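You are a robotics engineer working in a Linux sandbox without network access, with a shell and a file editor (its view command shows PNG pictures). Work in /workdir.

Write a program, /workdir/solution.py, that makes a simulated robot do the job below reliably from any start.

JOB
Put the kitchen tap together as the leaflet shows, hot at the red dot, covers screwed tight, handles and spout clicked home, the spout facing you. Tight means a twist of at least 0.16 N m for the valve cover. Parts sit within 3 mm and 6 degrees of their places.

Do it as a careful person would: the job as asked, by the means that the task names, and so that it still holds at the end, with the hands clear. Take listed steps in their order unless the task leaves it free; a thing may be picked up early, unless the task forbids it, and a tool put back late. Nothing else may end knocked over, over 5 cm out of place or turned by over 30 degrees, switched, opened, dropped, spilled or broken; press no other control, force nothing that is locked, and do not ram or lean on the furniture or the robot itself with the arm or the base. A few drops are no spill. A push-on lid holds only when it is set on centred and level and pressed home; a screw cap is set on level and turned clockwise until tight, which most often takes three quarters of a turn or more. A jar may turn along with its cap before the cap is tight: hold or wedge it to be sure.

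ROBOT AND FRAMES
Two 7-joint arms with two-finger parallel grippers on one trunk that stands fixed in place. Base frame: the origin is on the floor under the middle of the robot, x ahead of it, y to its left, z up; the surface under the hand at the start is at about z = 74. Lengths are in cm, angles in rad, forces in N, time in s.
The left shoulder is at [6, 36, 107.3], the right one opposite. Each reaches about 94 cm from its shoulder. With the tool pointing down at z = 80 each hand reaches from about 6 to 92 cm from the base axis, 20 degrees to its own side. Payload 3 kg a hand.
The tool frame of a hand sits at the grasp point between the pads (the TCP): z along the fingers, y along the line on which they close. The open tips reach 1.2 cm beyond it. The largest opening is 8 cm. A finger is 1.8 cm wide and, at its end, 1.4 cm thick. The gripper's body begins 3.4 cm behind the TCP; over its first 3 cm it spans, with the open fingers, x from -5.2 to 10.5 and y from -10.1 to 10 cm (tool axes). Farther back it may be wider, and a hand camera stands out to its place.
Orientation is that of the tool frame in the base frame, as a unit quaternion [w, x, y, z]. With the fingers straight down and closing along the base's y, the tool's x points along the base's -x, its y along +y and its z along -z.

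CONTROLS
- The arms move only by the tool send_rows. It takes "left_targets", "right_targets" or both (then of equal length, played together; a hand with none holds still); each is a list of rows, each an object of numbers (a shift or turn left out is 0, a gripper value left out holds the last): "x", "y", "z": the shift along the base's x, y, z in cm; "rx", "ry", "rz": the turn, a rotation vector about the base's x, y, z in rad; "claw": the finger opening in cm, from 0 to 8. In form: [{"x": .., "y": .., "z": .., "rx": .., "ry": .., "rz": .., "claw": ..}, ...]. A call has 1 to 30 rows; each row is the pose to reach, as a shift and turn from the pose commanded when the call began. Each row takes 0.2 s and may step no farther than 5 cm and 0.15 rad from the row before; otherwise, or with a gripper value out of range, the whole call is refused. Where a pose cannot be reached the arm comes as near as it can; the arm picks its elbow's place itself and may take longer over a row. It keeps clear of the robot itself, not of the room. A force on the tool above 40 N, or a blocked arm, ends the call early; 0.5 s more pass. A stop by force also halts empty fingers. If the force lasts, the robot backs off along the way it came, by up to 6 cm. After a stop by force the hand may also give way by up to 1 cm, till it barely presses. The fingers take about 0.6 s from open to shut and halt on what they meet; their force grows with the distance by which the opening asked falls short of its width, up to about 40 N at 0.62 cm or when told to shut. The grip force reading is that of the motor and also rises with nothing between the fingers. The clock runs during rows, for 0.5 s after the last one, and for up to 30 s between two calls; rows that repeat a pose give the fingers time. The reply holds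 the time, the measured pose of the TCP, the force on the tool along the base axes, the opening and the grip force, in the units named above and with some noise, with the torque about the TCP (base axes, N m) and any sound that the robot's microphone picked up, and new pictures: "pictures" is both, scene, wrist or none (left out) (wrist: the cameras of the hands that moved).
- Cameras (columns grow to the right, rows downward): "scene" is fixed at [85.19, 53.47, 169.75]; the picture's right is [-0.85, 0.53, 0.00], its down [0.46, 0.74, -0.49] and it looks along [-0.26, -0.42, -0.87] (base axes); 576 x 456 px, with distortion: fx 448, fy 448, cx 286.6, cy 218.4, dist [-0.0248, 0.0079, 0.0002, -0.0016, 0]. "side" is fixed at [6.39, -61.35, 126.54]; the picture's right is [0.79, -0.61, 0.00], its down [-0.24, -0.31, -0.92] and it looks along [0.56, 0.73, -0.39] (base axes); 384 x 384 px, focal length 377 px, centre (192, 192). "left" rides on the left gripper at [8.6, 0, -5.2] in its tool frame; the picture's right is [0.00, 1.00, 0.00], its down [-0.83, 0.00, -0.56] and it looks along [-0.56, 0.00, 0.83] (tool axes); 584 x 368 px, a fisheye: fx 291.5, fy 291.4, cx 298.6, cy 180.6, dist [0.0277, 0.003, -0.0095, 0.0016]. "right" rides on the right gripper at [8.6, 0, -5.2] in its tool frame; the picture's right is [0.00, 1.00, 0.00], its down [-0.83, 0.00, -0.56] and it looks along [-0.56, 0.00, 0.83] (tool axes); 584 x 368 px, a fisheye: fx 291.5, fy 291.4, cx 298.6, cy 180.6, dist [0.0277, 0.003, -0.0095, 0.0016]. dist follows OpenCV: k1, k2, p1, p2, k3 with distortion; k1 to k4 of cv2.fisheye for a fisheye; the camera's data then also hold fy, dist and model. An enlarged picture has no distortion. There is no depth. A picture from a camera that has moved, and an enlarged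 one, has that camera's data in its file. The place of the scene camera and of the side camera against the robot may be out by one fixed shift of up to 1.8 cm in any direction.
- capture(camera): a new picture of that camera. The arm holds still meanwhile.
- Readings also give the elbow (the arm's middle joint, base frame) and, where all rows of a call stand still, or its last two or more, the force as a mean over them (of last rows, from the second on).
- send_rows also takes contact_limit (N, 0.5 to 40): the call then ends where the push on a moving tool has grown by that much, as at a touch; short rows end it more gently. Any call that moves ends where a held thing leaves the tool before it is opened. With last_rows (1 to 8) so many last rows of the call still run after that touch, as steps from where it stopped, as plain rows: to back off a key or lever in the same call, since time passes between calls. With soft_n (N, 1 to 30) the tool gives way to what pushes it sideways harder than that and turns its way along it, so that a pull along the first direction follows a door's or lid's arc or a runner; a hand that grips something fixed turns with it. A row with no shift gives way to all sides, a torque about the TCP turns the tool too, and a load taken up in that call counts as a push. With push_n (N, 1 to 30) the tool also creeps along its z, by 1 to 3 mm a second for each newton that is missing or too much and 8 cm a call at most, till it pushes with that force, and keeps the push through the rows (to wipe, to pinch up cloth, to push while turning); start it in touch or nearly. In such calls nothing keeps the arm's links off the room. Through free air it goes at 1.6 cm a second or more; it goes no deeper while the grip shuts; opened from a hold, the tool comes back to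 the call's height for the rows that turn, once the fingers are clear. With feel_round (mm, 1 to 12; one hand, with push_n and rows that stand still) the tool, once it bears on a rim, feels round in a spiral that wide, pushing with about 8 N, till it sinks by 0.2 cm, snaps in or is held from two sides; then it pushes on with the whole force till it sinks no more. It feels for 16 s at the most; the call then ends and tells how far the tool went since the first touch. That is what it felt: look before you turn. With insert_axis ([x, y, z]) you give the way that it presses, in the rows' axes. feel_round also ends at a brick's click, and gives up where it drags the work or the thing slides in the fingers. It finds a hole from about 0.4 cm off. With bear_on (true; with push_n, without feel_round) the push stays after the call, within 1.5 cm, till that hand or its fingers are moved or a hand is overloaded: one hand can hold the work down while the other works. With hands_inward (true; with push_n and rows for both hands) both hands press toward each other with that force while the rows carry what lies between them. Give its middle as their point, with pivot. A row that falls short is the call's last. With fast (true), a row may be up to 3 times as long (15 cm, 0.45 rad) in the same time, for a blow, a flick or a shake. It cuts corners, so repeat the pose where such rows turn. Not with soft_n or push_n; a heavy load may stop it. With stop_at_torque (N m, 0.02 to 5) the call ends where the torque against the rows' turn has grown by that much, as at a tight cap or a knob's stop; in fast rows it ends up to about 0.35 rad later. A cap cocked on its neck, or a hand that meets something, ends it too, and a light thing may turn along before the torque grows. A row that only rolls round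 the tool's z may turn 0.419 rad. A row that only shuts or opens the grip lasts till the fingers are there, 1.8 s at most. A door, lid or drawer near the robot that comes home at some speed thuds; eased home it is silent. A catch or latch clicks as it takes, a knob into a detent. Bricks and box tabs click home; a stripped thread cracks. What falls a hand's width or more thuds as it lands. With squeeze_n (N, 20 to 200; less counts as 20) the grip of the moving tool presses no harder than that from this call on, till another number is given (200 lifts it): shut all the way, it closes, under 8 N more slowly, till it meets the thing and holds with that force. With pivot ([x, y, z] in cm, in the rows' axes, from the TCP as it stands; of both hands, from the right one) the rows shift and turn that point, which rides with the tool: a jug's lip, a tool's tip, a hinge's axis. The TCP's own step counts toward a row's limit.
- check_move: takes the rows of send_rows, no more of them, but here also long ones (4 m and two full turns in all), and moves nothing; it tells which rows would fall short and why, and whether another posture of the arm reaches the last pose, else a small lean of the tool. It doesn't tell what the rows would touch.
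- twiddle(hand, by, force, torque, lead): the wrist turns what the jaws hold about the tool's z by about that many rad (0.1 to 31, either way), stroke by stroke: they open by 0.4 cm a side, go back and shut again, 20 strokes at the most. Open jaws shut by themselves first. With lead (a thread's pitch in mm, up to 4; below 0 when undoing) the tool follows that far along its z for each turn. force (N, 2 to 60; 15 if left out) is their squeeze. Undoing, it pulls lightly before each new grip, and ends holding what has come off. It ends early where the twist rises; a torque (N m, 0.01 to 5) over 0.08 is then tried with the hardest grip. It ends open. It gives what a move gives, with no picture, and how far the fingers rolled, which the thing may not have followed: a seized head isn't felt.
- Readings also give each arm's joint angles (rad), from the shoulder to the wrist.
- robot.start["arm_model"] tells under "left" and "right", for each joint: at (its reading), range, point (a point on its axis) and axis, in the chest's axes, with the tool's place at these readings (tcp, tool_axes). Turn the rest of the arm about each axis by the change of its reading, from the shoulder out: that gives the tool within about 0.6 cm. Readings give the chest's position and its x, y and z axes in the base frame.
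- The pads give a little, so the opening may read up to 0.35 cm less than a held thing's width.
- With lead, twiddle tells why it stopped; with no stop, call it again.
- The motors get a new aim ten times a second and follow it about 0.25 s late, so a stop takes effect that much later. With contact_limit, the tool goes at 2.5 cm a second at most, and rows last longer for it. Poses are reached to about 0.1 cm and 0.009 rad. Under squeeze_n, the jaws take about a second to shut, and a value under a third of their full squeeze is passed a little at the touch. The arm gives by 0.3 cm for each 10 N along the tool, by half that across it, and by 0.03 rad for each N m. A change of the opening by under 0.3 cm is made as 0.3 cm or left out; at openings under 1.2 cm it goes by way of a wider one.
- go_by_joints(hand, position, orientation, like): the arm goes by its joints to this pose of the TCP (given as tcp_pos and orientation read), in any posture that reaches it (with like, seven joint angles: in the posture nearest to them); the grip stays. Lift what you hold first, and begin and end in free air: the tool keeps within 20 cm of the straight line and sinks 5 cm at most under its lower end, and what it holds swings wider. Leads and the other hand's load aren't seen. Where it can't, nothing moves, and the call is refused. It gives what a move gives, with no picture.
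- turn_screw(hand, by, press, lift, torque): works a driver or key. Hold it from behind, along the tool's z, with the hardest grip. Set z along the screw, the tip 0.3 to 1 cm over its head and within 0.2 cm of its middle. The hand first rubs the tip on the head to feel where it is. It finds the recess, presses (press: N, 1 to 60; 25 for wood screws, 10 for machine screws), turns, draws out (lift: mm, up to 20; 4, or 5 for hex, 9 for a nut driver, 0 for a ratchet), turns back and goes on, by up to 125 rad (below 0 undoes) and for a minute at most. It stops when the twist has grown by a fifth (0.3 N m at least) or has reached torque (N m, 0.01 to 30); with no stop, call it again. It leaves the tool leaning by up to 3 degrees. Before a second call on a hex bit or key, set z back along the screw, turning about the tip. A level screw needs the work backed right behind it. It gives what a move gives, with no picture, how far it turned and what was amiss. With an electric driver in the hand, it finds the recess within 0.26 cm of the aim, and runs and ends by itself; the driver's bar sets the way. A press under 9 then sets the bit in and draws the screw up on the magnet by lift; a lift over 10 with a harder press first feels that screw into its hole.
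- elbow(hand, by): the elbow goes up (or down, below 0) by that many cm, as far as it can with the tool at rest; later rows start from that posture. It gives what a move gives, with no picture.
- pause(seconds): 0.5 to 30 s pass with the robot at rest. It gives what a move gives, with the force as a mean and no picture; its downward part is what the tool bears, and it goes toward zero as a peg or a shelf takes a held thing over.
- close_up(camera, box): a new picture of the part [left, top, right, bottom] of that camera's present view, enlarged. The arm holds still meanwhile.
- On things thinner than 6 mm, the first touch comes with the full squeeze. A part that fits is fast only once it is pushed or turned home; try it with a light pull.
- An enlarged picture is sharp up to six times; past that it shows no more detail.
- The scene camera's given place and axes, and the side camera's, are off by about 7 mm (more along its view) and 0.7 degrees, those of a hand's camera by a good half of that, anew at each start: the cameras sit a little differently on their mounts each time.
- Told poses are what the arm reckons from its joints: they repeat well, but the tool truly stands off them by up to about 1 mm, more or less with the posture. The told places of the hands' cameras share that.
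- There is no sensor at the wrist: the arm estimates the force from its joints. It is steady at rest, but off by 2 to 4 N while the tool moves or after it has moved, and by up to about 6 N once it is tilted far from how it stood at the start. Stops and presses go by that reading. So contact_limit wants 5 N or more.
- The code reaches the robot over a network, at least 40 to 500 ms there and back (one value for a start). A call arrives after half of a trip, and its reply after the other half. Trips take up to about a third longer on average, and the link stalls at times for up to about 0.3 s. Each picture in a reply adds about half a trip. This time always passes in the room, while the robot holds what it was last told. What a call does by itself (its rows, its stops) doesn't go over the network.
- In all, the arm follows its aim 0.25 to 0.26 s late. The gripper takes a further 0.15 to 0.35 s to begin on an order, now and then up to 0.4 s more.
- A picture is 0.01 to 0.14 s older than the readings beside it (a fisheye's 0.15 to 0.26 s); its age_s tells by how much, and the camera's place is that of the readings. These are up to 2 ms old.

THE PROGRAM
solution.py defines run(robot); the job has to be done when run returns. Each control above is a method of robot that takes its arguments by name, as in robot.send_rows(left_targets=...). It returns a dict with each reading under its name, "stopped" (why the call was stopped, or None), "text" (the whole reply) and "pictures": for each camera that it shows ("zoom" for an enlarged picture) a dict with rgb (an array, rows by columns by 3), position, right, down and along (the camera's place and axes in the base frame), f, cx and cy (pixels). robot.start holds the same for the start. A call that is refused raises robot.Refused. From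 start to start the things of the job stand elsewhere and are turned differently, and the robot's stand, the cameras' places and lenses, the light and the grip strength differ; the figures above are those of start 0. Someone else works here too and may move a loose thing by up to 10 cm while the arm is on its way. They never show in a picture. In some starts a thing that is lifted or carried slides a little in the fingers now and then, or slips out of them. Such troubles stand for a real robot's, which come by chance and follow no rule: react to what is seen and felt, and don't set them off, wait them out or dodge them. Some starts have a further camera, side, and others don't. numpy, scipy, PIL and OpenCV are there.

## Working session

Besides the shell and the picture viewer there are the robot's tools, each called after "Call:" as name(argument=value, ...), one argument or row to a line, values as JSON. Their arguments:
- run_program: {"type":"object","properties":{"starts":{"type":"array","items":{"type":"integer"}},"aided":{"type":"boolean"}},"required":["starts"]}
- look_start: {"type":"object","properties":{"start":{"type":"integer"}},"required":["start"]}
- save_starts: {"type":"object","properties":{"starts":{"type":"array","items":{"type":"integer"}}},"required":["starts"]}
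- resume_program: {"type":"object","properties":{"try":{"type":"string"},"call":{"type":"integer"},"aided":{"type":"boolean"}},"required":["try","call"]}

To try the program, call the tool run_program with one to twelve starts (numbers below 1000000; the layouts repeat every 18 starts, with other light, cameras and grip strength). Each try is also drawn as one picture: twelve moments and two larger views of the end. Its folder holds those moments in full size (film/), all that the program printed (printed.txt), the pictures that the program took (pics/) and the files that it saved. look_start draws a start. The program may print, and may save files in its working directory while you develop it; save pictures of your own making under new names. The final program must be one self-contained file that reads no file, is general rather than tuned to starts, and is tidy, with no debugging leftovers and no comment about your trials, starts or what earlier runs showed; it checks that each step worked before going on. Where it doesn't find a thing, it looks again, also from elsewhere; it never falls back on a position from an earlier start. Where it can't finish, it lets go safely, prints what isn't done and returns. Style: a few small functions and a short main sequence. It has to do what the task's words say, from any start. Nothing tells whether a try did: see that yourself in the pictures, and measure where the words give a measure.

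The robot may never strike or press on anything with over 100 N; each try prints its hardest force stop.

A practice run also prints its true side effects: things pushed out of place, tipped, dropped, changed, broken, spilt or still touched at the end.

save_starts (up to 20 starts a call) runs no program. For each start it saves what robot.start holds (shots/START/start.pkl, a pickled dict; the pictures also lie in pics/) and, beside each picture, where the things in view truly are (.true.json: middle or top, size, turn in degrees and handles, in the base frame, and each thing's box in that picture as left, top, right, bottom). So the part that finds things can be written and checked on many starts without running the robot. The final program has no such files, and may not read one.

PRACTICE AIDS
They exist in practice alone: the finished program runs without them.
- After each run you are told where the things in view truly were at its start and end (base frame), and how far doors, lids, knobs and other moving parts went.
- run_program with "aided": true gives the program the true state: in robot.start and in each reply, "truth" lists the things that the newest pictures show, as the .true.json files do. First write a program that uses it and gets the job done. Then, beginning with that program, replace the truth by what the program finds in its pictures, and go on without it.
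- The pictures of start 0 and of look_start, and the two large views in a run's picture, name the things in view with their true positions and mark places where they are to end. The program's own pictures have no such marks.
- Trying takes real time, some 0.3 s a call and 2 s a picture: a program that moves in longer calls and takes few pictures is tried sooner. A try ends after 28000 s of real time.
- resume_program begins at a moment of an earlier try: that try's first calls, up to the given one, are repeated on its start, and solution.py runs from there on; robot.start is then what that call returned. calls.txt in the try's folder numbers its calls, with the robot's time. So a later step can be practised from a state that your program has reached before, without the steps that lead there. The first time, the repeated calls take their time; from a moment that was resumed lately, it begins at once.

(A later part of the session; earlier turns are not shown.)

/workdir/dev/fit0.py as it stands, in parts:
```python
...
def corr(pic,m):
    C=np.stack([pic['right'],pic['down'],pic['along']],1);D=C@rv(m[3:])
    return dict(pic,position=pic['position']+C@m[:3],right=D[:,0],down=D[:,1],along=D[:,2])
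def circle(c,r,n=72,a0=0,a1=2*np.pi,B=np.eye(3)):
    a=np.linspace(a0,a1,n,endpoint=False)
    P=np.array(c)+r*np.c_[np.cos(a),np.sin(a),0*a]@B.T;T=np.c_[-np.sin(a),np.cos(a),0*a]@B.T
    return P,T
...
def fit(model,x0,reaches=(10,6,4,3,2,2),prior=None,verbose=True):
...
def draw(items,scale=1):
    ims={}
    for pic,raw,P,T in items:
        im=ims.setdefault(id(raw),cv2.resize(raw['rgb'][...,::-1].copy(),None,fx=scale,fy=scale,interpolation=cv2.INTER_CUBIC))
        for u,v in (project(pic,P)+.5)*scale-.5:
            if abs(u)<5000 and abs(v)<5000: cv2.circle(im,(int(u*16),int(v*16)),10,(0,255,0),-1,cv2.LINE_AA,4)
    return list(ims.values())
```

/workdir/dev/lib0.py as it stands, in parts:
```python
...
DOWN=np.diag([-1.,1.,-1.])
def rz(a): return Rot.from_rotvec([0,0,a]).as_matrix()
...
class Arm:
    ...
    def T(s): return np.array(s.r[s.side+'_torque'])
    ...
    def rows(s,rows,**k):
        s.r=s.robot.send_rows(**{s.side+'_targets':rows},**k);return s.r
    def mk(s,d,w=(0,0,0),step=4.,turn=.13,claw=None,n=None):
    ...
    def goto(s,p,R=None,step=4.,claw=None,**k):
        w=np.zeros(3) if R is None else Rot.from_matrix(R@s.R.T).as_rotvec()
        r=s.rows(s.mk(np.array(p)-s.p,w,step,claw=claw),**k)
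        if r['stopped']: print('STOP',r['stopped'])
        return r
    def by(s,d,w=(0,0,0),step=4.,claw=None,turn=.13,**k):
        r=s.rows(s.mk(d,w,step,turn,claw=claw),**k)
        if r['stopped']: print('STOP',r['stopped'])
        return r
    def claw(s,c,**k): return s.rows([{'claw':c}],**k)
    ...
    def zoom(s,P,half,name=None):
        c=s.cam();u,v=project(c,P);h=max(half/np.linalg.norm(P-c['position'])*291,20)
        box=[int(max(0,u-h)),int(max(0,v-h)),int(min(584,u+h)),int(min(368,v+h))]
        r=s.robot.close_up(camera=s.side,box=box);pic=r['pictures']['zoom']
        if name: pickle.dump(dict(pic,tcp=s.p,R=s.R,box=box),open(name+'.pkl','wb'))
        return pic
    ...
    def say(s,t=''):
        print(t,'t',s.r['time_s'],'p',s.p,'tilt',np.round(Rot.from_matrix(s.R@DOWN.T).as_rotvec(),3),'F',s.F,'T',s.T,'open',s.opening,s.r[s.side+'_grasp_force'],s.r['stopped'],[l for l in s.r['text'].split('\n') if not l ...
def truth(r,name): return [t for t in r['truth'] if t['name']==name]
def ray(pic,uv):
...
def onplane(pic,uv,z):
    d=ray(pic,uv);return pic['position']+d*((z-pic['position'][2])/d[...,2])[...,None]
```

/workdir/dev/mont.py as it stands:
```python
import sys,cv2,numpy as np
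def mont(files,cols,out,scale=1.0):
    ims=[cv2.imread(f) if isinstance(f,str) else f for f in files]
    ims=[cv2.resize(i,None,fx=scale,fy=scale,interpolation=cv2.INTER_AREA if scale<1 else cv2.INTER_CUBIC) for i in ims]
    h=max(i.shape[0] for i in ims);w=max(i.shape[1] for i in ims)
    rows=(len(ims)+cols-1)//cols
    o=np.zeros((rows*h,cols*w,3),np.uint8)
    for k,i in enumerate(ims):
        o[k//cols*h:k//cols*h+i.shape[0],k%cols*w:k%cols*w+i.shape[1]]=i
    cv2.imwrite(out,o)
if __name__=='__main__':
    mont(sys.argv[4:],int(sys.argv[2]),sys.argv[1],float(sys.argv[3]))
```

```bash
cd /workdir/dev; cat > m2.py <<'E'
from fit0 import *
from mont import mont
np.set_printoptions(precision=3,suppress=True,linewidth=150)
def L(n,r='004'): return pickle.load(open(f'../runs/{r}_start0/{n}.pkl','rb'))
pics=[L(f'board{k}{s}') for k in range(6) for s in ('','_0','_1','_2')]
c=np.load('cal0.npy')
names='m0 m1 m2 m3 m4 m5 x y yaw half zring ro ri zmid mo mi zsh rsh dotx zdot rdot'.split()
x0=list(c[:6])+[64.55,14.0,0.006,7.5,84.6,1.35,1.0,83.75,1.9,1.32,83.7,1.9,-4.1,77.85,.75]
def model(x):
    d=dict(zip(names,x));B=rz(d['yaw']);o=np.array([d['x'],d['y'],0]);cs=[]
    for s in (1,-1):
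        for r in ('ro','ri'): cs.append(circle(o+B@[0,s*d['half'],d['zring']],d[r],36))
        cs.append(circle(o+B@[d['dotx'],s*d['half'],d['zdot']],d['rdot'],36))
        cs.append(circle(o+B@[0,s*d['half'],d['zsh']],d['rsh'],36))
    for r in ('mo','mi'): cs.append(circle(o+B@[0,0,d['zmid']],d[r],36))
    P=np.vstack([c[0] for c in cs]);T=np.vstack([c[1] for c in cs])
    return [(corr(p,x[:6]),p,P,T) for p in pics]
x=fit(model,x0,(6,4,3,2,2))
print({k:round(float(v),4) for k,v in zip(names,x)});np.save('cal0b.npy',x)
ims=draw(model(x));mont([ims[i] for i in (1,5,18,21)],4,'a.png',.8)
m=x[:6]
# board corners and screws
for n,uvs,z in (('board1_0',[(1632-1168,14),(1620-1168,456),(1578-1168,74),(1570-1168,403)],x[-2]),('board0',[(1187-1168,759-584),(1729-1168,758-584),(1218-1168,791-584)],x[-2])):
    print(onplane(corr(L(n),m),np.array(uvs,float),z)-[x[6],x[7],0])
def part(name,x0,mk,m):
    ps=[L(name+'0','003'),L(name+'1','003')]
    def model(x):
        cs=mk(x);P=np.vstack([c[0] for c in cs]);T=np.vstack([c[1] for c in cs])
        return [(corr(p,m),p,P,T) for p in ps]
    x=fit(model,x0,(12,8,6,4,3,2));print(name,x);return draw(model(x))
ims=part('cover',[54.7,43.4,76.6,1.85,.5],lambda x:[circle(x[:3],x[3]),circle(x[:3],x[4])],m)
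ims+=part('bush',[57.3,22.6,76.9,1.7,1.05],lambda x:[circle(x[:3],x[3]),circle(x[:3],x[4])],m)
ims+=part('valve',[52.1,29,77.4,.95,80.1,.27],lambda x:[circle(x[:3],x[3]),circle([x[0],x[1],x[4]],x[5])],m)
mont(ims,6,'b.png',.55)
E
python3 m2.py; python3 mont.py c.png 1 1 a.png b.png
```

```text
median res 0.352 n 4853
{'m0': -0.1297, 'm1': 0.3321, 'm2': -3.1116, 'm3': 0.0006, 'm4': 0.001, 'm5': 0.0061, 'x': 64.5431, 'y': 13.9651, 'yaw': 0.0023, 'half': 8.2548, 'zring': 85.211, 'ro': 1.4944, 'ri': 1.1327, 'zmid': 84.3277, 'mo': 2.2042, 'mi': 1.5381, 'zsh': 84.3356, 'rsh': 2.094, 'dotx': -4.5136, 'zdot': 77.726, 'rdot': 0.7712}
[[-5.998 14.184 77.726]
 [ 5.858 14.231 77.726]
 [-4.448 12.806 77.726]
 [ 4.381 12.831 77.726]]
[[ -6.191 -13.996  77.726]
 [ -6.058  14.071  77.726]
 [ -4.362 -12.824  77.726]]
median res 0.269 n 248
cover [54.786 43.472 76.771  2.139  0.573]
median res 0.261 n 214
bush [57.384 22.615 77.107  1.915  1.192]
median res 0.41 n 228
valve [52.081 28.869 77.085  1.096 80.481  0.304]
```

View /workdir/dev/c.png

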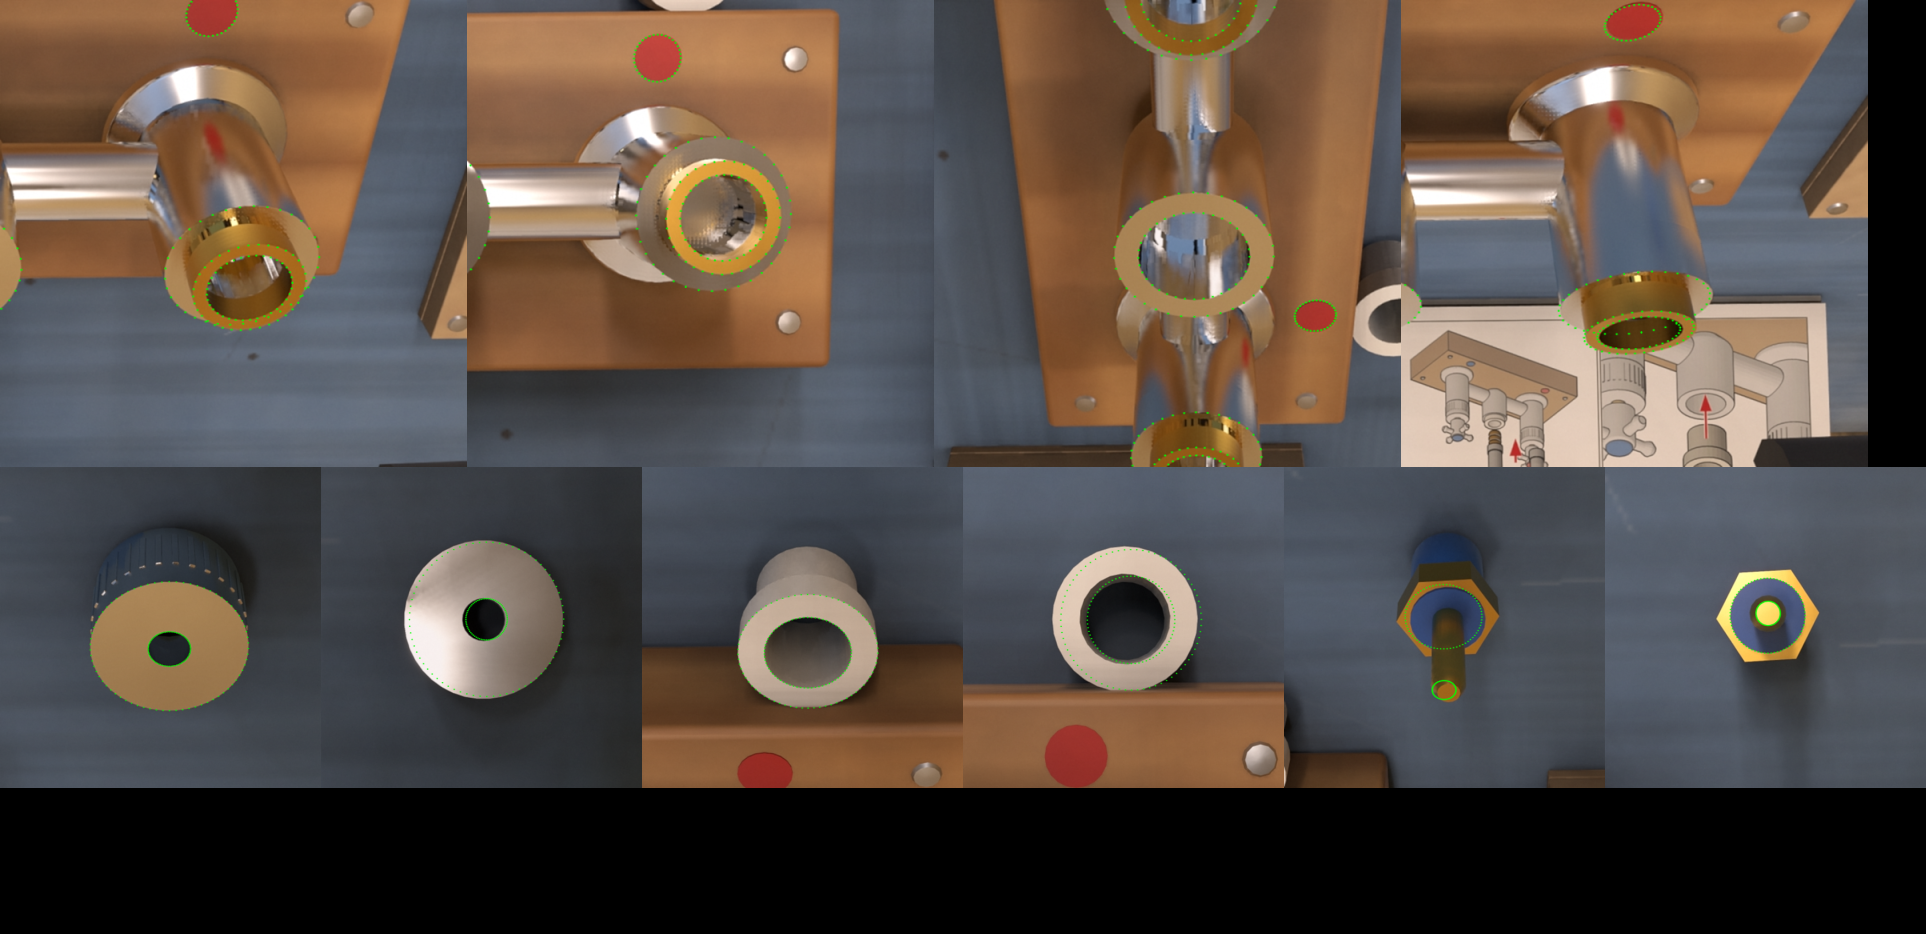

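```bash
cd /workdir/dev; sed -i 's/x=fit(model,x0,(6,4,3,2,2))/x=fit(model,x0,(6,4,3,2,2),prior=lambda x:np.array([0.]))/; s/d=dict(zip(names,x));B=/d=dict(zip(names,x));d["half"]=7.5;B=/' m2.py; python3 m2.py
```

```text
median res 0.408 n 4852
{'m0': -0.119, 'm1': 0.2841, 'm2': -0.0369, 'm3': 0.0006, 'm4': 0.001, 'm5': 0.0064, 'x': 64.545, 'y': 13.9901, 'yaw': 0.002, 'half': 715218627465.212, 'zring': 84.5876, 'ro': 1.3578, 'ri': 1.0278, 'zmid': 83.7912, 'mo': 2.0007, 'mi': 1.3951, 'zsh': 83.7926, 'rsh': 1.9027, 'dotx': -4.0977, 'zdot': 77.7967, 'rdot': 0.7023}
[[-5.463 12.888 77.797]
 [ 5.311 12.927 77.797]
 [-4.054 11.635 77.797]
 [ 3.968 11.655 77.797]]
[[ -5.623 -12.713  77.797]
 [ -5.494  12.784  77.797]
 [ -3.96  -11.649  77.797]]
median res 0.205 n 232
cover [54.788 43.372 76.582  1.904  0.51 ]
median res 0.253 n 208
bush [57.36  22.471 76.875  1.712  1.065]
median res 0.465 n 239
valve [52.078 28.9   77.1    0.949 80.139  0.262]
```

```bash
cd /workdir; cat > dev/e1.py <<'E'
def run(robot):
    L=Arm(robot,'left');Rr=Arm(robot,'right')
    Rr.goto([45,-35,110],DOWN)
    print(robot.check_move(left_targets=[{'x':10},{'x':50},{'x':0,'rz':3}]))
    for name,P,yaw,post in (('cold',[52.1,29.0],-117+90,[64.56,6.49]),('hot',[79.9,9.4],50-90,[64.53,21.49])):
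        for hy in (yaw,):
            R=rz(np.radians(hy+30 if name=='cold' else hy+30))@DOWN
        L.goto([*P,96],R,claw=4.5);L.goto([*P,82],R);L.goto([*P,77.5],R,step=1.5);L.say('down')
        L.claw(0);L.say('grip')
        L.by([0,0,18]);L.rows([{}]*2);L.zoom(L.p-[0,0,.5],3.5,name+'_held');L.say('up')
        L.goto([*post,95.5],DOWN);L.goto([*post,91],DOWN);L.goto([*post,91],DOWN);L.say('above');L.zoom(L.p-[0,0,3],4.5,name+'_above')
        L.by([0,0,-4],step=.3,contact_limit=8);L.say('in');L.zoom(L.p-[0,0,1],4,name+'_in')
        L.rows([{}]*8,push_n=20);L.say('push')
        L.claw(4.5);L.by([0,0,8]);L.zoom(np.array([*post,85]),4,name+'_done');print(robot.capture(camera='scene')['truth'][:2])
    for name,P,post in (('c1',[54.7,43.4],[64.56,6.49]),('c2',[71.6,47.5],[64.53,21.49])):
        L.goto([*P,97],DOWN,claw=6);L.goto([*P,82],DOWN);L.goto([*P,76],DOWN,step=1.5);L.say('down')
        L.claw(0);L.say('grip')
        L.by([0,0,20]);L.rows([{}]*2);L.zoom(L.p-[0,0,.5],3.5,name+'_held');L.say('up')
        L.goto([*post,95.5],DOWN);L.goto([*post,91.5],DOWN);L.goto([*post,91.5],DOWN);L.say('above')
        L.by([0,0,-6],step=.3,contact_limit=6);L.say('on');L.zoom(L.p-[0,0,1],4,name+'_in')
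        if name=='c1':
            for i in range(3):
                L.r=robot.twiddle(hand='left',by=6,force=20,torque=.25,lead=1.5);L.say('twiddle')
        else:
            for i in range(7):
                L.rows(L.mk([0,0,0],[0,0,-.5],turn=.1),push_n=5,stop_at_torque=.25);L.say('turn')
        L.claw(6);L.by([0,0,8]);L.zoom(np.array([*post,85]),4,name+'_done');print(robot.capture(camera='scene')['truth'])
E
cat dev/lib0.py dev/e1.py > solution.py
```

```text
(no output)
```

Call:
run_program(
  starts=[0],
  aided=true,
)

```text
start 0: the program ran to its end; ended at 186 s after 80 calls; force stops 0; side effects: none; picture: runs/005_start0/film.png
truly, at the start (base frame, cm): hot tap valve middle [79.9, 9.4, 77.0], turned 50.0 degrees; cold tap valve middle [52.1, 29.0, 77.0], turned -117.0 degrees; spout bush middle [57.3, 22.6, 75.4], turned -11.0 degrees; valve cover middle [71.6, 47.5, 75.3], turned -61.0 degrees; hot tap handle middle [45.9, 3.0, 75.6], turned 135.0 degrees; valve cover middle [54.7, 43.4, 75.3], turned -149.0 degrees; cold tap handle middle [50.8, -12.5, 75.6], turned -40.0 degrees; tap spout middle [69.8, -16.6, 75.2], turned -122.0 degrees
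truly, at the end (base frame, cm): hot tap valve middle [64.5, 21.5, 85.5], turned 60.0 degrees; cold tap valve middle [64.5, 6.5, 85.5], turned -121.0 degrees; spout bush middle [57.3, 22.6, 75.4], turned -11.0 degrees; valve cover middle [64.5, 21.5, 85.5], turned 97.0 degrees; hot tap handle middle [45.9, 3.0, 75.6], turned 135.0 degrees; valve cover middle [64.5, 6.5, 85.2], turned -103.0 degrees; cold tap handle middle [50.8, -12.5, 75.6], turned -40.0 degrees; tap spout middle [69.8, -16.6, 75.2], turned -122.0 degrees; tap leaflet middle [94.4, 16.0, 87.3], turned -90.0 degrees
06 -0.501] F [-4.   2.4  3.7] T [-0.21  0.02  0.12] open 3.8 39.9 None ["left joints allow a turn about the tool's z of: [4.014, -2.967]"]
turn t 174.8 p [64.45 21.53 86.18] tilt [ 0.002  0.006 -0.999] F [-3.1  2.9  6.2] T [-0.01  0.    0.1 ] open 3.8 39.7 None ["left joints allow a turn about the tool's z of: [3.491, -3.491]"]
turn t 176.6 p [64.48 21.55 86.17] tilt [ 0.002  0.007 -1.499] F [-3.9  3.4  5.5] T [-0.12 -0.07  0.07] open 3.8 39.7 None ["left joints allow a turn about the tool's z of: [2.967, -3.84]"]
turn t 178.2 p [64.5  21.55 86.16] tilt [ 5.000e-03  2.000e-03 -2.001e+00] F [0.4 1.8 4.6] T [-0.18  0.01  0.06] open 3.8 39.7 None ["left joints allow a turn about the tool's z of: [2.443, -4.363]"]
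turn t 179.8 p [64.52 21.53 86.15] tilt [ 0.005  0.005 -2.499] F [1.2 2.6 5.8] T [-0.22  0.08  0.07] open 3.8 39.5 None ["left joints allow a turn about the tool's z of: [1.92, -4.887]"]
turn t 181.4 p [64.53 21.51 86.13] tilt [ 0.006  0.003 -2.999] F [0.6 3.4 4.2] T [-0.19 -0.07  0.03] open 3.8 40.1 None ["left joints allow a turn about the tool's z of: [1.571, -5.411]"]
turn t 183.0 p [64.55 21.47 86.1 ] tilt [-0.011  0.     2.78 ] F [-0.5  2.5  4.8] T [-0.09 -0.1   0.03] open 3.8 39.8 None ["left joints allow a turn about the tool's z of: [1.047, -5.934]"]
[{'name': 'hot tap valve', 'centre': [64.5, 21.5, 85.5], 'size': [2.6, 2.3, 6.1], 'yaw': 60.0, 'tilt': 0, 'foot_top_z': [82.4, 88.5]}, {'name': 'cold tap valve', 'centre': [64.5, 6.5, 85.5], 'size': [2.6, 2.3, 6.1], 'yaw': -121.0, 'tilt': 0, 'foot_top_z': [82.4, 88.5]}, {'name': 'spout bush', 'centre': [57.3, 22.6, 75.4], 'size': [3.4, 3.4, 2.9], 'yaw': -11.0, 'tilt': 0, 'foot_top_z': [74.0, 76.9]}, {'name': 'valve cover', 'centre': [64.5, 21.5, 85.5], 'size': [3.8, 3.8, 2.6], 'yaw': 97.0, 'tilt': 0, 'foot_top_z': [84.2, 86.8]}, {'name': 'hot tap handle', 'centre': [45.9, 3.0, 75.6], 'size': [5.8, 5.8, 3.2], 'yaw': 135.0, 'tilt': 0, 'foot_top_z': [74.0, 77.2]}, {'name': 'valve cover', 'centre': [64.5, 6.5, 85.2], 'size': [3.8, 3.8, 2.6], 'yaw': -103.0, 'tilt': 0, 'foot_top_z': [83.9, 86.5]}, {'name': 'cold tap handle', 'centre': [50.8, -12.5, 75.6], 'size': [5.8, 5.8, 3.2], 'yaw': -40.0, 'tilt': 0, 'foot_top_z': [74.0, 77.2]}, {'name': 'tap spout', 'centre': [69.8, -16.6, 75.2], 'size': [2.5, 14.5, 20.1], 'yaw': -122.0, 'tilt': 91, 'foot_top_z': [73.8, 76.6]}, {'name': 'tap leaflet', 'centre': [94.4, 16.0, 87.3], 'size': [42.0, 19.3, 26.5], 'yaw': -90.0, 'tilt': 0, 'foot_top_z': [74.0, 100.5]}]
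```

```bash
cd /workdir; cut -c1-420 runs/005_start0/printed.txt | sed 's/"left joints allow[^"]*"//' | head -34; cat > dev/pk.py <<'E'
import sys,pickle,cv2
sys.path.insert(0,'/workdir/dev')
from mont import mont
mont([pickle.load(open(f'{sys.argv[1]}/{n}.pkl','rb'))['rgb'][...,::-1] for n in sys.argv[4:]],int(sys.argv[2]),'/workdir/dev/a.png',float(sys.argv[3]))
E
python3 dev/pk.py runs/005_start0 4 0.75 cold_held cold_above cold_in cold_done c1_held c1_in c1_done c2_done
```

```text
{'stopped': None, 'text': 'left hand would fall short: row 2, 3 (row 2: the arm is stretched; short by 21.3 cm and 0.0 rad; another posture of the arm reaches the last pose)', 'left hand would fall short': 'row 2, 3 (row 2: the arm is stretched; short by 21.3 cm and 0.0 rad; another posture of the arm reaches the last pose)', 'truth': [{'name': 'hot tap valve', 'centre': [79.9, 9.4, 77.0], 'size': [2.6, 2.3, 6.1], 'y
down t 6.3 p [52.12 29.06 77.46] tilt [-0.002  0.     0.052] F [ 0.7 -0.6  0.4] T [-0.07 -0.03  0.09] open 4.48 0.1 None []
grip t 8.1 p [52.07 29.03 77.46] tilt [ 0.    -0.002  0.054] F [ 0.1 -0.4 -0.5] T [-0.12 -0.04  0.03] open 2.16 40.4 None []
up t 10.7 p [52.11 28.99 95.47] tilt [ 0.    -0.002  0.054] F [ 0.9  0.8 -1. ] T [-0.24  0.    0.13] open 2.16 40.2 None []
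above t 14.7 p [64.56  6.49 90.95] tilt [-0.002  0.006 -0.008] F [ 0.7 -0.1 -1. ] T [-0.13  0.01  0.12] open 2.16 40.0 None []
in t 18.3 p [64.56  6.45 87.02] tilt [-0.002  0.006 -0.008] F [0.5 0.1 0.2] T [-0.22 -0.01  0.1 ] open 2.16 40.1 None []
push t 20.6 p [64.61  6.44 85.88] tilt [ 0.    -0.004 -0.008] F [-6.3  2.6 19.6] T [0.1  0.07 0.09] open 2.16 39.7 None []
[{'name': 'hot tap valve', 'centre': [79.9, 9.4, 77.0], 'size': [2.6, 2.3, 6.1], 'yaw': 50.0, 'tilt': 0, 'foot_top_z': [74.0, 80.1]}, {'name': 'cold tap valve', 'centre': [64.6, 6.5, 85.5], 'size': [2.6, 2.3, 6.1], 'yaw': -120.0, 'tilt': 0, 'foot_top_z': [82.4, 88.5]}]
down t 28.4 p [79.94  9.45 77.52] tilt [ 0.    -0.01  -0.172] F [ 1.  -0.3 -0.9] T [-0.06  0.11  0.  ] open 4.48 0.1 None []
grip t 30.1 p [79.92  9.47 77.4 ] tilt [ 0.002 -0.01  -0.172] F [ 0.6  0.6 -1.7] T [-0.09  0.02  0.03] open 2.16 40.2 None []
up t 32.7 p [79.94  9.41 95.4 ] tilt [ 0.002 -0.01  -0.172] F [ 0.1  0.4 -1.3] T [-0.16 -0.02  0.08] open 2.16 39.8 None []
above t 37.9 p [64.45 21.46 91.  ] tilt [-0.004 -0.004 -0.004] F [ 0.7  0.  -0.5] T [-0.17  0.05  0.04] open 2.16 39.9 None []
in t 41.5 p [64.5  21.47 86.99] tilt [-0.004 -0.004 -0.004] F [ 0.4 -0.6  0. ] T [-0.05  0.   -0.04] open 2.16 40.1 None []
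push t 43.8 p [64.56 21.46 85.83] tilt [-0.002 -0.01  -0.004] F [-6.8  1.1 20.3] T [0.12 0.07 0.03] open 2.16 40.5 None []
[{'name': 'hot tap valve', 'centre': [64.5, 21.5, 85.5], 'size': [2.6, 2.3, 6.1], 'yaw': 60.0, 'tilt': 0, 'foot_top_z': [82.4, 88.5]}, {'name': 'cold tap valve', 'centre': [64.6, 6.5, 85.5], 'size': [2.6, 2.3, 6.1], 'yaw': -120.0, 'tilt': 0, 'foot_top_z': [82.4, 88.5]}]
down t 51.9 p [54.7  43.42 76.06] tilt [-0.002 -0.002  0.004] F [ 1.2  0.1 -1.5] T [-0.21  0.05  0.  ] open 5.96 0.0 None []
grip t 53.6 p [54.69 43.43 76.02] tilt [-0.002 -0.002 -0.004] F [ 0.6  0.2 -1.7] T [-0.22  0.    0.01] open 3.8 39.5 None []
up t 56.2 p [54.69 43.41 96.03] tilt [-0.002 -0.002 -0.004] F [ 0.4  0.7 -1. ] T [-0.18 -0.04  0.03] open 3.8 40.2 None []
above t 61.0 p [64.54  6.55 91.55] tilt [-0.002  0.002  0.004] F [-0.5  0.6 -1.3] T [-0.13 -0.06  0.09] open 3.8 39.9 None []
STOP stopped in row 19 (left hand): the force on the tool changed by as much as was asked; the commanded pose now lies on the row's line, as far along as the tool got
on t 65.4 p [64.61  6.52 86.61] tilt [0.    0.002 0.004] F [1.  0.1 0. ] T [-0.12  0.    0.03] open 3.8 40.2 stopped in row 19 (left hand): the force on the tool changed by as much as was asked; the commanded pose now lies on the row's line, as far along as the tool got [, "stopped in row 19 (left hand): the force on the tool changed by as much as was a
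twiddle t 85.3 p [64.48  6.48 86.41] tilt [-0.     0.003 -2.869] F [ 1.2 -0.8 -0.5] T [-0.04  0.    0.05] open 5.76 0.1 None ['fingers rolled: 6.004', 'strokes: 3']
twiddle t 115.5 p [64.5   6.48 86.3 ] tilt [ 0.003 -0.    -2.584] F [ 0.5  0.  -0.8] T [-0.16  0.    0.01] open 5.76 0.1 None ['fingers rolled: 6.004', 'strokes: 3']
twiddle t 146.1 p [64.48  6.51 86.15] tilt [ 0.003 -0.005 -2.301] F [-0.1  0.4 -0.6] T [-0.25 -0.18  0.01] open 5.76 0.0 None ['fingers rolled: 6.004', 'strokes: 4']
[{'name': 'hot tap valve', 'centre': [64.5, 21.5, 85.5], 'size': [2.6, 2.3, 6.1], 'yaw': 60.0, 'tilt': 0, 'foot_top_z': [82.4, 88.5]}, {'name': 'cold tap valve', 'centre': [64.5, 6.5, 85.5], 'size': [2.6, 2.3, 6.1], 'yaw': -121.0, 'tilt': 0, 'foot_top_z': [82.4, 88.5]}, {'name': 'spout bush', 'centre': [57.3, 22.6, 75.4], 'size': [3.4, 3.4, 2.9], 'yaw': -11.0, 'tilt': 0, 'foot_top_z': [74.0, 76.9]}, {'name': 'valve c
down t 156.9 p [71.59 47.52 75.97] tilt [-0.004  0.006  0.   ] F [0.3 0.2 0.5] T [-0.26 -0.07  0.01] open 6.08 0.1 None []
grip t 158.8 p [71.57 47.52 75.94] tilt [-0.006  0.006  0.   ] F [-0.1  0.1  0.5] T [-0.25 -0.12  0.01] open 3.8 39.9 None []
up t 161.4 p [71.53 47.52 95.91] tilt [-0.004  0.     0.   ] F [-0.5  0.3 -1.4] T [-0.22 -0.18 -0.07] open 3.8 40.2 None []
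above t 167.0 p [64.44 21.41 91.48] tilt [-0.002  0.006 -0.002] F [ 0.6 -0.3 -0.1] T [-0.14 -0.03  0.05] open 3.8 39.8 None []
STOP stopped in row 19 (left hand): the force on the tool changed by as much as was asked; the commanded pose now lies on the row's line, as far along as the tool got
on t 171.4 p [64.42 21.49 86.2 ] tilt [ 0.     0.006 -0.002] F [-0.1  0.6  0. ] T [-0.09 -0.16  0.04] open 3.8 40.0 stopped in row 19 (left hand): the force on the tool changed by as much as was asked; the commanded pose now lies on the row's line, as far along as the tool got [, "stopped in row 19 (left hand): the force on the tool changed by as much a
turn t 173.2 p [64.43 21.52 86.19] tilt [ 0.002  0.006 -0.501] F [-4.   2.4  3.7] T [-0.21  0.02  0.12] open 3.8 39.9 None []
turn t 174.8 p [64.45 21.53 86.18] tilt [ 0.002  0.006 -0.999] F [-3.1  2.9  6.2] T [-0.01  0.    0.1 ] open 3.8 39.7 None []
turn t 176.6 p [64.48 21.55 86.17] tilt [ 0.002  0.007 -1.499] F [-3.9  3.4  5.5] T [-0.12 -0.07  0.07] open 3.8 39.7 None []
```

View /workdir/dev/a.png

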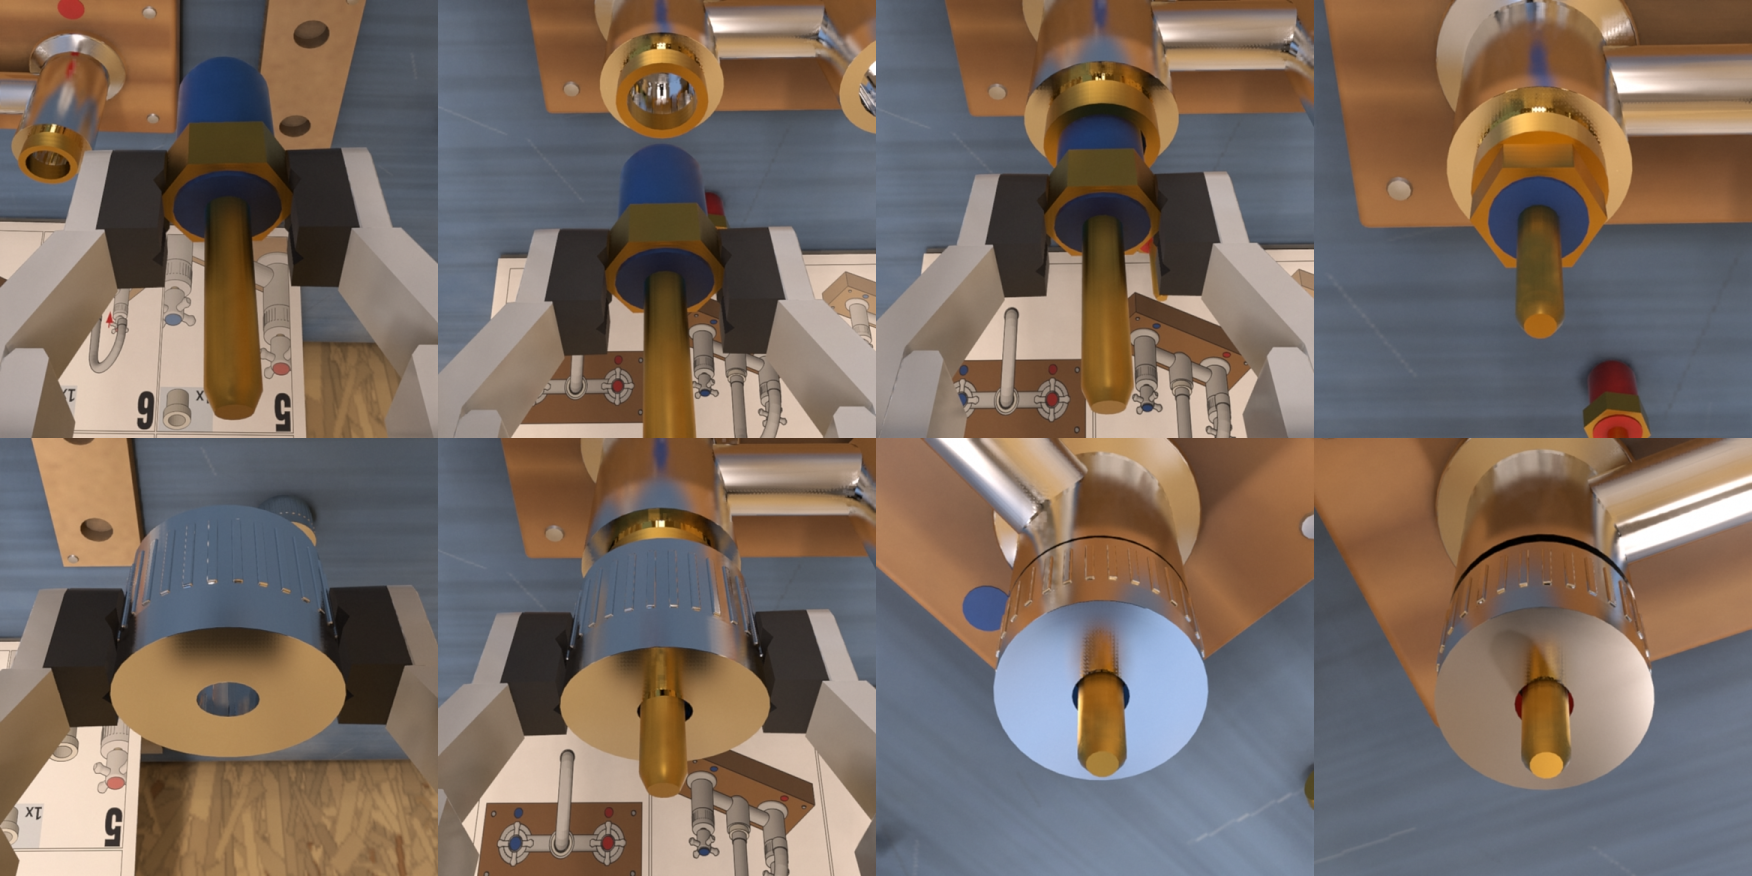

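```bash
cd /workdir; tail -3 runs/005_start0/calls.txt; python3 - <<'E'
import re
s=open('dev/lib0.py').read()
s=s.replace("""[l for l in s.r['text'].split('\\n') if not l.startswith(('left_','right_','chest','time_s'))])""","""[l[:200] for l in s.r['text'].split('\\n') if not l.startswith(('left_','right_','chest','time_s','stopped in')) and 'joints allow' not in l])""").replace("s.r[s.side+'_grasp_force'],s.r['stopped'],","s.r[s.side+'_grasp_force'],(s.r['stopped'] or '')[:90],").replace("        if r['stopped']: print('STOP',r['stopped'])\n","")
open('dev/lib0.py','w').write(s)
E
cat > dev/e1.py <<'E'
def run(robot):
    L=Arm(robot,'left');Rr=Arm(robot,'right')
    L.by([0,0,2],[0,0,3.5]);L.by([0,0,0],[0,0,1.4])
    L.goto([64.53,21.49,90]);L.goto([64.53,21.49,86.2],rz(1.4)@DOWN,step=1);L.say()
    L.r=robot.twiddle(hand='left',by=31,force=20,torque=.25,lead=1.5);L.say('twiddle');print({k:v for k,v in L.r.items() if not k.startswith(('left_','right_','chest')) and k not in('text','truth')})
    print(truth(robot.capture(camera='scene'),'valve cover'))
    L.r=robot.twiddle(hand='left',by=31,force=20,torque=.25,lead=1.5);L.say('twiddle')
    print(truth(robot.capture(camera='scene'),'valve cover'))
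    L.by([0,0,8]);L.zoom(np.array([64.53,21.49,85]),4,'c2')
    L.by([0,0,0],[0,0,1.4-Rot.from_matrix(L.R@DOWN.T).as_rotvec()[2]])
    L.goto([64.55,6.49,94],rz(1.4)@DOWN);L.goto([64.55,6.49,86],step=1);L.claw(0);L.r=robot.pause(seconds=1);L.say()
    for i in range(40):
        L.rows(L.mk([0,0,-.0024],[0,0,-.1],turn=.1)+[{'z':-.0024,'rz':-.1}]*3);L.say()
        if abs(L.T[2])>1.2: break
    print(truth(robot.capture(camera='scene'),'valve cover'))
E
cat dev/lib0.py dev/e1.py > solution.py
```

```text
78 185.8 s send_rows
79 185.9 s close_up
80 186.1 s capture
```

Call:
resume_program(
  try="runs/005_start0",
  call=79,
  aided=true,
)

```text
start 0: the program ran to its end; ended at 345 s after 56 calls; force stops 0; side effects: tap cover cold is still touched; picture: runs/006_start0/film.png
truly, at the start (base frame, cm): hot tap valve middle [79.9, 9.4, 77.0], turned 50.0 degrees; cold tap valve middle [52.1, 29.0, 77.0], turned -117.0 degrees; spout bush middle [57.3, 22.6, 75.4], turned -11.0 degrees; valve cover middle [71.6, 47.5, 75.3], turned -61.0 degrees; hot tap handle middle [45.9, 3.0, 75.6], turned 135.0 degrees; valve cover middle [54.7, 43.4, 75.3], turned -149.0 degrees; cold tap handle middle [50.8, -12.5, 75.6], turned -40.0 degrees; tap spout middle [69.8, -16.6, 75.2], turned -122.0 degrees
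truly, at the end (base frame, cm): hot tap valve middle [64.5, 21.5, 85.5], turned 60.0 degrees; cold tap valve middle [64.5, 6.5, 85.5], turned -121.0 degrees; spout bush middle [57.3, 22.6, 75.4], turned -11.0 degrees; valve cover middle [64.5, 21.5, 85.1], turned -62.0 degrees; hot tap handle middle [45.9, 3.0, 75.6], turned 135.0 degrees; valve cover middle [64.5, 6.5, 85.1], turned 28.0 degrees; cold tap handle middle [50.8, -12.5, 75.6], turned -40.0 degrees; tap spout middle [69.8, -16.6, 75.2], turned -122.0 degrees; tap leaflet middle [94.4, 16.0, 87.3], turned -90.0 degrees
-1.6 -2.1  1.8] T [-0.26 -0.01  0.14] open 3.72 39.9  []
 t 320.3 p [64.52  6.45 86.05] tilt [ 0.    -0.002 -0.907] F [-1.1 -1.9  1.1] T [-0.25  0.11  0.1 ] open 3.72 40.0  []
 t 321.8 p [64.52  6.45 86.05] tilt [ 0.002 -0.002 -1.002] F [-1.5 -2.   0.7] T [-0.15  0.04  0.06] open 3.72 40.0  []
 t 323.2 p [64.52  6.44 86.05] tilt [ 0.    -0.002 -1.106] F [-2.4 -1.5  0.7] T [-0.24 -0.03  0.05] open 3.72 40.1  []
 t 324.6 p [64.51  6.44 86.05] tilt [ 0.    -0.002 -1.205] F [-1.2 -1.4  0.7] T [-0.22  0.01  0.07] open 3.72 40.5  []
 t 326.0 p [64.51  6.44 86.04] tilt [ 0.    -0.002 -1.303] F [-1.6 -2.1  0. ] T [-0.07  0.02  0.06] open 3.72 39.9  []
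 t 327.4 p [64.5   6.44 86.04] tilt [ 0.    -0.002 -1.402] F [-1.8 -2.4  0.5] T [-0.27  0.    0.1 ] open 3.72 39.9  []
 t 328.8 p [64.5   6.44 86.04] tilt [ 0.    -0.002 -1.501] F [-1.3 -1.9  0.6] T [-0.12  0.01  0.09] open 3.72 40.8  []
 t 330.2 p [64.5   6.44 86.04] tilt [-0.002 -0.004 -1.599] F [-1.6 -3.2  0.7] T [-0.03  0.1   0.1 ] open 3.72 40.3  []
 t 331.6 p [64.49  6.44 86.04] tilt [-0.002 -0.005 -1.702] F [-1.4 -1.4  0.8] T [-0.14  0.15  0.07] open 3.72 40.3  []
 t 333.0 p [64.49  6.44 86.03] tilt [-0.002 -0.005 -1.802] F [-3.1 -2.5  0.2] T [-0.07 -0.02  0.11] open 3.72 39.8  []
 t 334.5 p [64.48  6.44 86.03] tilt [-0.002 -0.005 -1.902] F [-2.3 -3.1  0.3] T [-0.13 -0.09  0.05] open 3.72 39.6  []
 t 335.9 p [64.48  6.45 86.03] tilt [-2.000e-03 -5.000e-03 -2.003e+00] F [-1.8 -3.8  0.4] T [-0.09 -0.15 -0.02] open 3.72 39.4  []
 t 337.4 p [64.48  6.45 86.03] tilt [-2.000e-03 -5.000e-03 -2.106e+00] F [-4.9 -0.1  0.1] T [-0.13  0.    0.12] open 3.72 40.2  []
 t 338.8 p [64.45  6.44 86.02] tilt [-2.000e-03 -5.000e-03 -2.204e+00] F [-4.6 -1.   0.4] T [-0.16 -0.08  0.13] open 3.72 40.3  []
 t 340.2 p [64.45  6.44 86.02] tilt [-0.003 -0.003 -2.303] F [-4.7 -1.1 -0.4] T [-0.23 -0.16 -0.02] open 3.72 40.0  []
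 t 341.6 p [64.45  6.44 86.02] tilt [-0.003 -0.005 -2.403] F [-4.5 -0.7  0.8] T [-0.12 -0.16  0.  ] open 3.72 40.0  []
 t 343.0 p [64.45  6.45 86.02] tilt [-0.005 -0.005 -2.499] F [-4.7 -2.5  0.9] T [-0.24 -0.04 -0.03] open 3.72 39.8  []
 t 344.4 p [64.44  6.45 86.02] tilt [-0.005 -0.005 -2.603] F [-5.5  1.2  1.3] T [-0.33 -0.17 -0.04] open 3.72 40.6  []
[{'name': 'valve cover', 'centre': [64.5, 21.5, 85.1], 'size': [3.8, 3.8, 2.6], 'yaw': -62.0, 'tilt': 0, 'foot_top_z': [83.8, 86.4]}, {'name': 'valve cover', 'centre': [64.5, 6.5, 85.1], 'size': [3.8, 3.8, 2.6], 'yaw': 28.0, 'tilt': 0, 'foot_top_z': [83.8, 86.4]}]
```

```bash
cd /workdir; head -9 runs/006_start0/printed.txt | cut -c1-600;  sed -n '10,30p' runs/006_start0/printed.txt | cut -c1-120
```

```text
 t 197.3 p [64.58 21.56 86.16] tilt [-0.002  0.     1.399] F [0.  0.4 0. ] T [-0.1  -0.04  0.08] open 6.0 0.1  []
twiddle t 260.9 p [64.52 21.42 85.9 ] tilt [-0.009 -0.011 -1.321] F [ 0.4 -0.4 -0.4] T [-0.1  -0.02  0.13] open 5.64 0.1 the twist at the wrist rose to the torque asked for ['fingers rolled: 14.905', 'strokes: 7', 'stopped: the twist at the wrist rose to the torque asked for']
{'stopped': 'the twist at the wrist rose to the torque asked for', 'time_s': 260.9, 'fingers rolled': 14.905, 'strokes': 7, 'pictures': {}}
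[{'name': 'valve cover', 'centre': [64.5, 21.5, 85.1], 'size': [3.8, 3.8, 2.6], 'yaw': -61.0, 'tilt': 0, 'foot_top_z': [83.8, 86.4]}, {'name': 'valve cover', 'centre': [64.5, 6.5, 85.2], 'size': [3.8, 3.8, 2.6], 'yaw': -103.0, 'tilt': 0, 'foot_top_z': [83.9, 86.5]}]
twiddle t 274.3 p [64.5  21.49 85.9 ] tilt [-0.009 -0.011 -1.34 ] F [ 1.5 -0.6 -0.2] T [-0.05  0.04  0.  ] open 5.56 0.1 the twist at the wrist rose to the torque asked for ['fingers rolled: 0.0', 'strokes: 2', 'stopped: the twist at the wrist rose to the torque asked for']
[{'name': 'valve cover', 'centre': [64.5, 21.5, 85.1], 'size': [3.8, 3.8, 2.6], 'yaw': -62.0, 'tilt': 0, 'foot_top_z': [83.8, 86.4]}, {'name': 'valve cover', 'centre': [64.5, 6.5, 85.2], 'size': [3.8, 3.8, 2.6], 'yaw': -103.0, 'tilt': 0, 'foot_top_z': [83.9, 86.5]}]
 t 287.6 p [64.49  6.5  86.11] tilt [0.007 0.    1.397] F [-4.1  0.4  1.7] T [-0.2  -0.04  0.05] open 3.72 40.0  []
 t 289.0 p [64.49  6.5  86.1 ] tilt [0.006 0.    1.297] F [-3.9 -0.4  1.2] T [-0.04  0.03  0.06] open 3.72 39.9  []
 t 290.5 p [64.49  6.5  86.1 ] tilt [0.004 0.    1.195] F [-4.   0.   1.2] T [-0.1   0.03  0.06] open 3.72 40.1  []
 t 292.1 p [64.5  6.5 86.1] tilt [0.002 0.    1.098] F [-4.5 -1.3  0.6] T [0.  0.  0.1] open 3.72 39.6  []
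 t 293.5 p [64.5  6.5 86.1] tilt [0.002 0.    0.994] F [-4.  -0.5  0.9] T [ 0.14  0.02 -0.06] open 3.72 40.0  []
 t 294.9 p [64.51  6.49 86.09] tilt [0.004 0.    0.893] F [-5.   0.3  1.7] T [-0.15 -0.18  0.04] open 3.72 39.6  []
 t 296.3 p [64.51  6.49 86.09] tilt [0.004 0.    0.797] F [-4.4  1.   1.4] T [-0.28 -0.05  0.06] open 3.72 39.9  []
 t 297.7 p [64.51  6.49 86.09] tilt [0.004 0.    0.694] F [-4.2  1.6  1. ] T [-0.32  0.    0.06] open 3.72 39.6  []
 t 299.2 p [64.51  6.49 86.09] tilt [ 0.002 -0.002  0.601] F [-1.8 -1.6  0. ] T [-0.15  0.04  0.03] open 3.72 40.1  []
 t 300.6 p [64.51  6.48 86.09] tilt [ 0.002 -0.002  0.493] F [-2.  -2.2 -0.3] T [-0.19  0.01  0.13] open 3.72 39.5  []
 t 302.0 p [64.52  6.48 86.08] tilt [ 0.002 -0.002  0.399] F [-1.7 -1.9  0.9] T [-0.23  0.05  0.07] open 3.72 40.3  []
 t 303.4 p [64.52  6.47 86.08] tilt [ 0.002 -0.002  0.295] F [-0.6 -1.8  0.1] T [-0.14  0.05  0.17] open 3.72 39.2  []
 t 304.8 p [64.52  6.47 86.08] tilt [ 0.002 -0.002  0.198] F [-1.7 -2.   0.7] T [-0.03 -0.05  0.04] open 3.72 40.0  []
 t 306.2 p [64.52  6.47 86.08] tilt [ 0.002 -0.002  0.094] F [-1.8 -0.7 -0.4] T [-0.31 -0.04  0.13] open 3.72 40.0  []
 t 307.6 p [64.52  6.46 86.07] tilt [ 0.002 -0.002 -0.006] F [-1.9 -1.7 -0.3] T [-0.12 -0.13  0.02] open 3.72 40.3  []
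 t 309.0 p [64.52  6.46 86.07] tilt [ 0.002 -0.002 -0.104] F [-2.1 -0.8 -0.2] T [-0.26 -0.09  0.09] open 3.72 40.5  []
 t 310.5 p [64.52  6.45 86.07] tilt [ 0.002 -0.002 -0.198] F [-3.2 -1.8 -0.8] T [-0.13 -0.03  0.03] open 3.72 39.9  []
 t 311.9 p [64.52  6.45 86.07] tilt [ 0.002 -0.002 -0.305] F [-2.5 -1.8  0.5] T [-0.11  0.    0.02] open 3.72 39.5  []
 t 313.3 p [64.52  6.45 86.07] tilt [ 0.002 -0.002 -0.403] F [-1.8 -2.4  0. ] T [-0.13 -0.03  0.12] open 3.72 39.9  []
 t 314.7 p [64.53  6.46 86.06] tilt [ 0.002 -0.002 -0.503] F [-1.5 -2.2  0.3] T [-0.22 -0.02  0.12] open 3.72 40.2  []
 t 316.1 p [64.53  6.46 86.06] tilt [ 0.002 -0.002 -0.603] F [-1.6 -1.7  0.9] T [-0.18 -0.02  0.1 ] open 3.72 39.7  []
 t 317.5 p [64.53  6.46 86.06] tilt [ 0.002 -0.002 -0.702] F [-0.6 -2.2  0.6] T [-0.15  0.07  0.07] open 3.72 39.8  []
 t 318.9 p [64.53  6.45 86.06] tilt [ 0.002 -0.002 -0.801] F [-1.6 -2.1  1.8] T [-0.26 -0.01  0.14] open 3.72 39.9  []
 t 320.3 p [64.52  6.45 86.05] tilt [ 0.    -0.002 -0.907] F [-1.1 -1.9  1.1] T [-0.25  0.11  0.1 ] open 3.72 40.0  []
```

```bash
cd /workdir; tail -1 runs/006_start0/calls.txt; cat > dev/e1.py <<'E'
def run(robot):
    L=Arm(robot,'left');Rr=Arm(robot,'right')
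    L.claw(5.5);L.by([0,0,0],[0,0,3.9]);L.goto([64.54,6.49,85.9],rz(1.3)@DOWN);L.claw(0)
    for i in range(45):
        L.rows(L.mk([0,0,-.0024],[0,0,-.1],turn=.1)+[{'z':-.0024,'rz':-.1}]*3);print(round(Rot.from_matrix(L.R@DOWN.T).as_rotvec()[2],2),L.T[2],[l for l in L.r['text'].split('\n') if 'sound' in l or 'heard' in l],end='; ')
        if i%5==4: print(truth(robot.capture(camera='scene'),'valve cover')[1]['yaw'])
    L.say()
E
cat dev/lib0.py dev/e1.py > solution.py
```

```text
135 344.5 s capture
```

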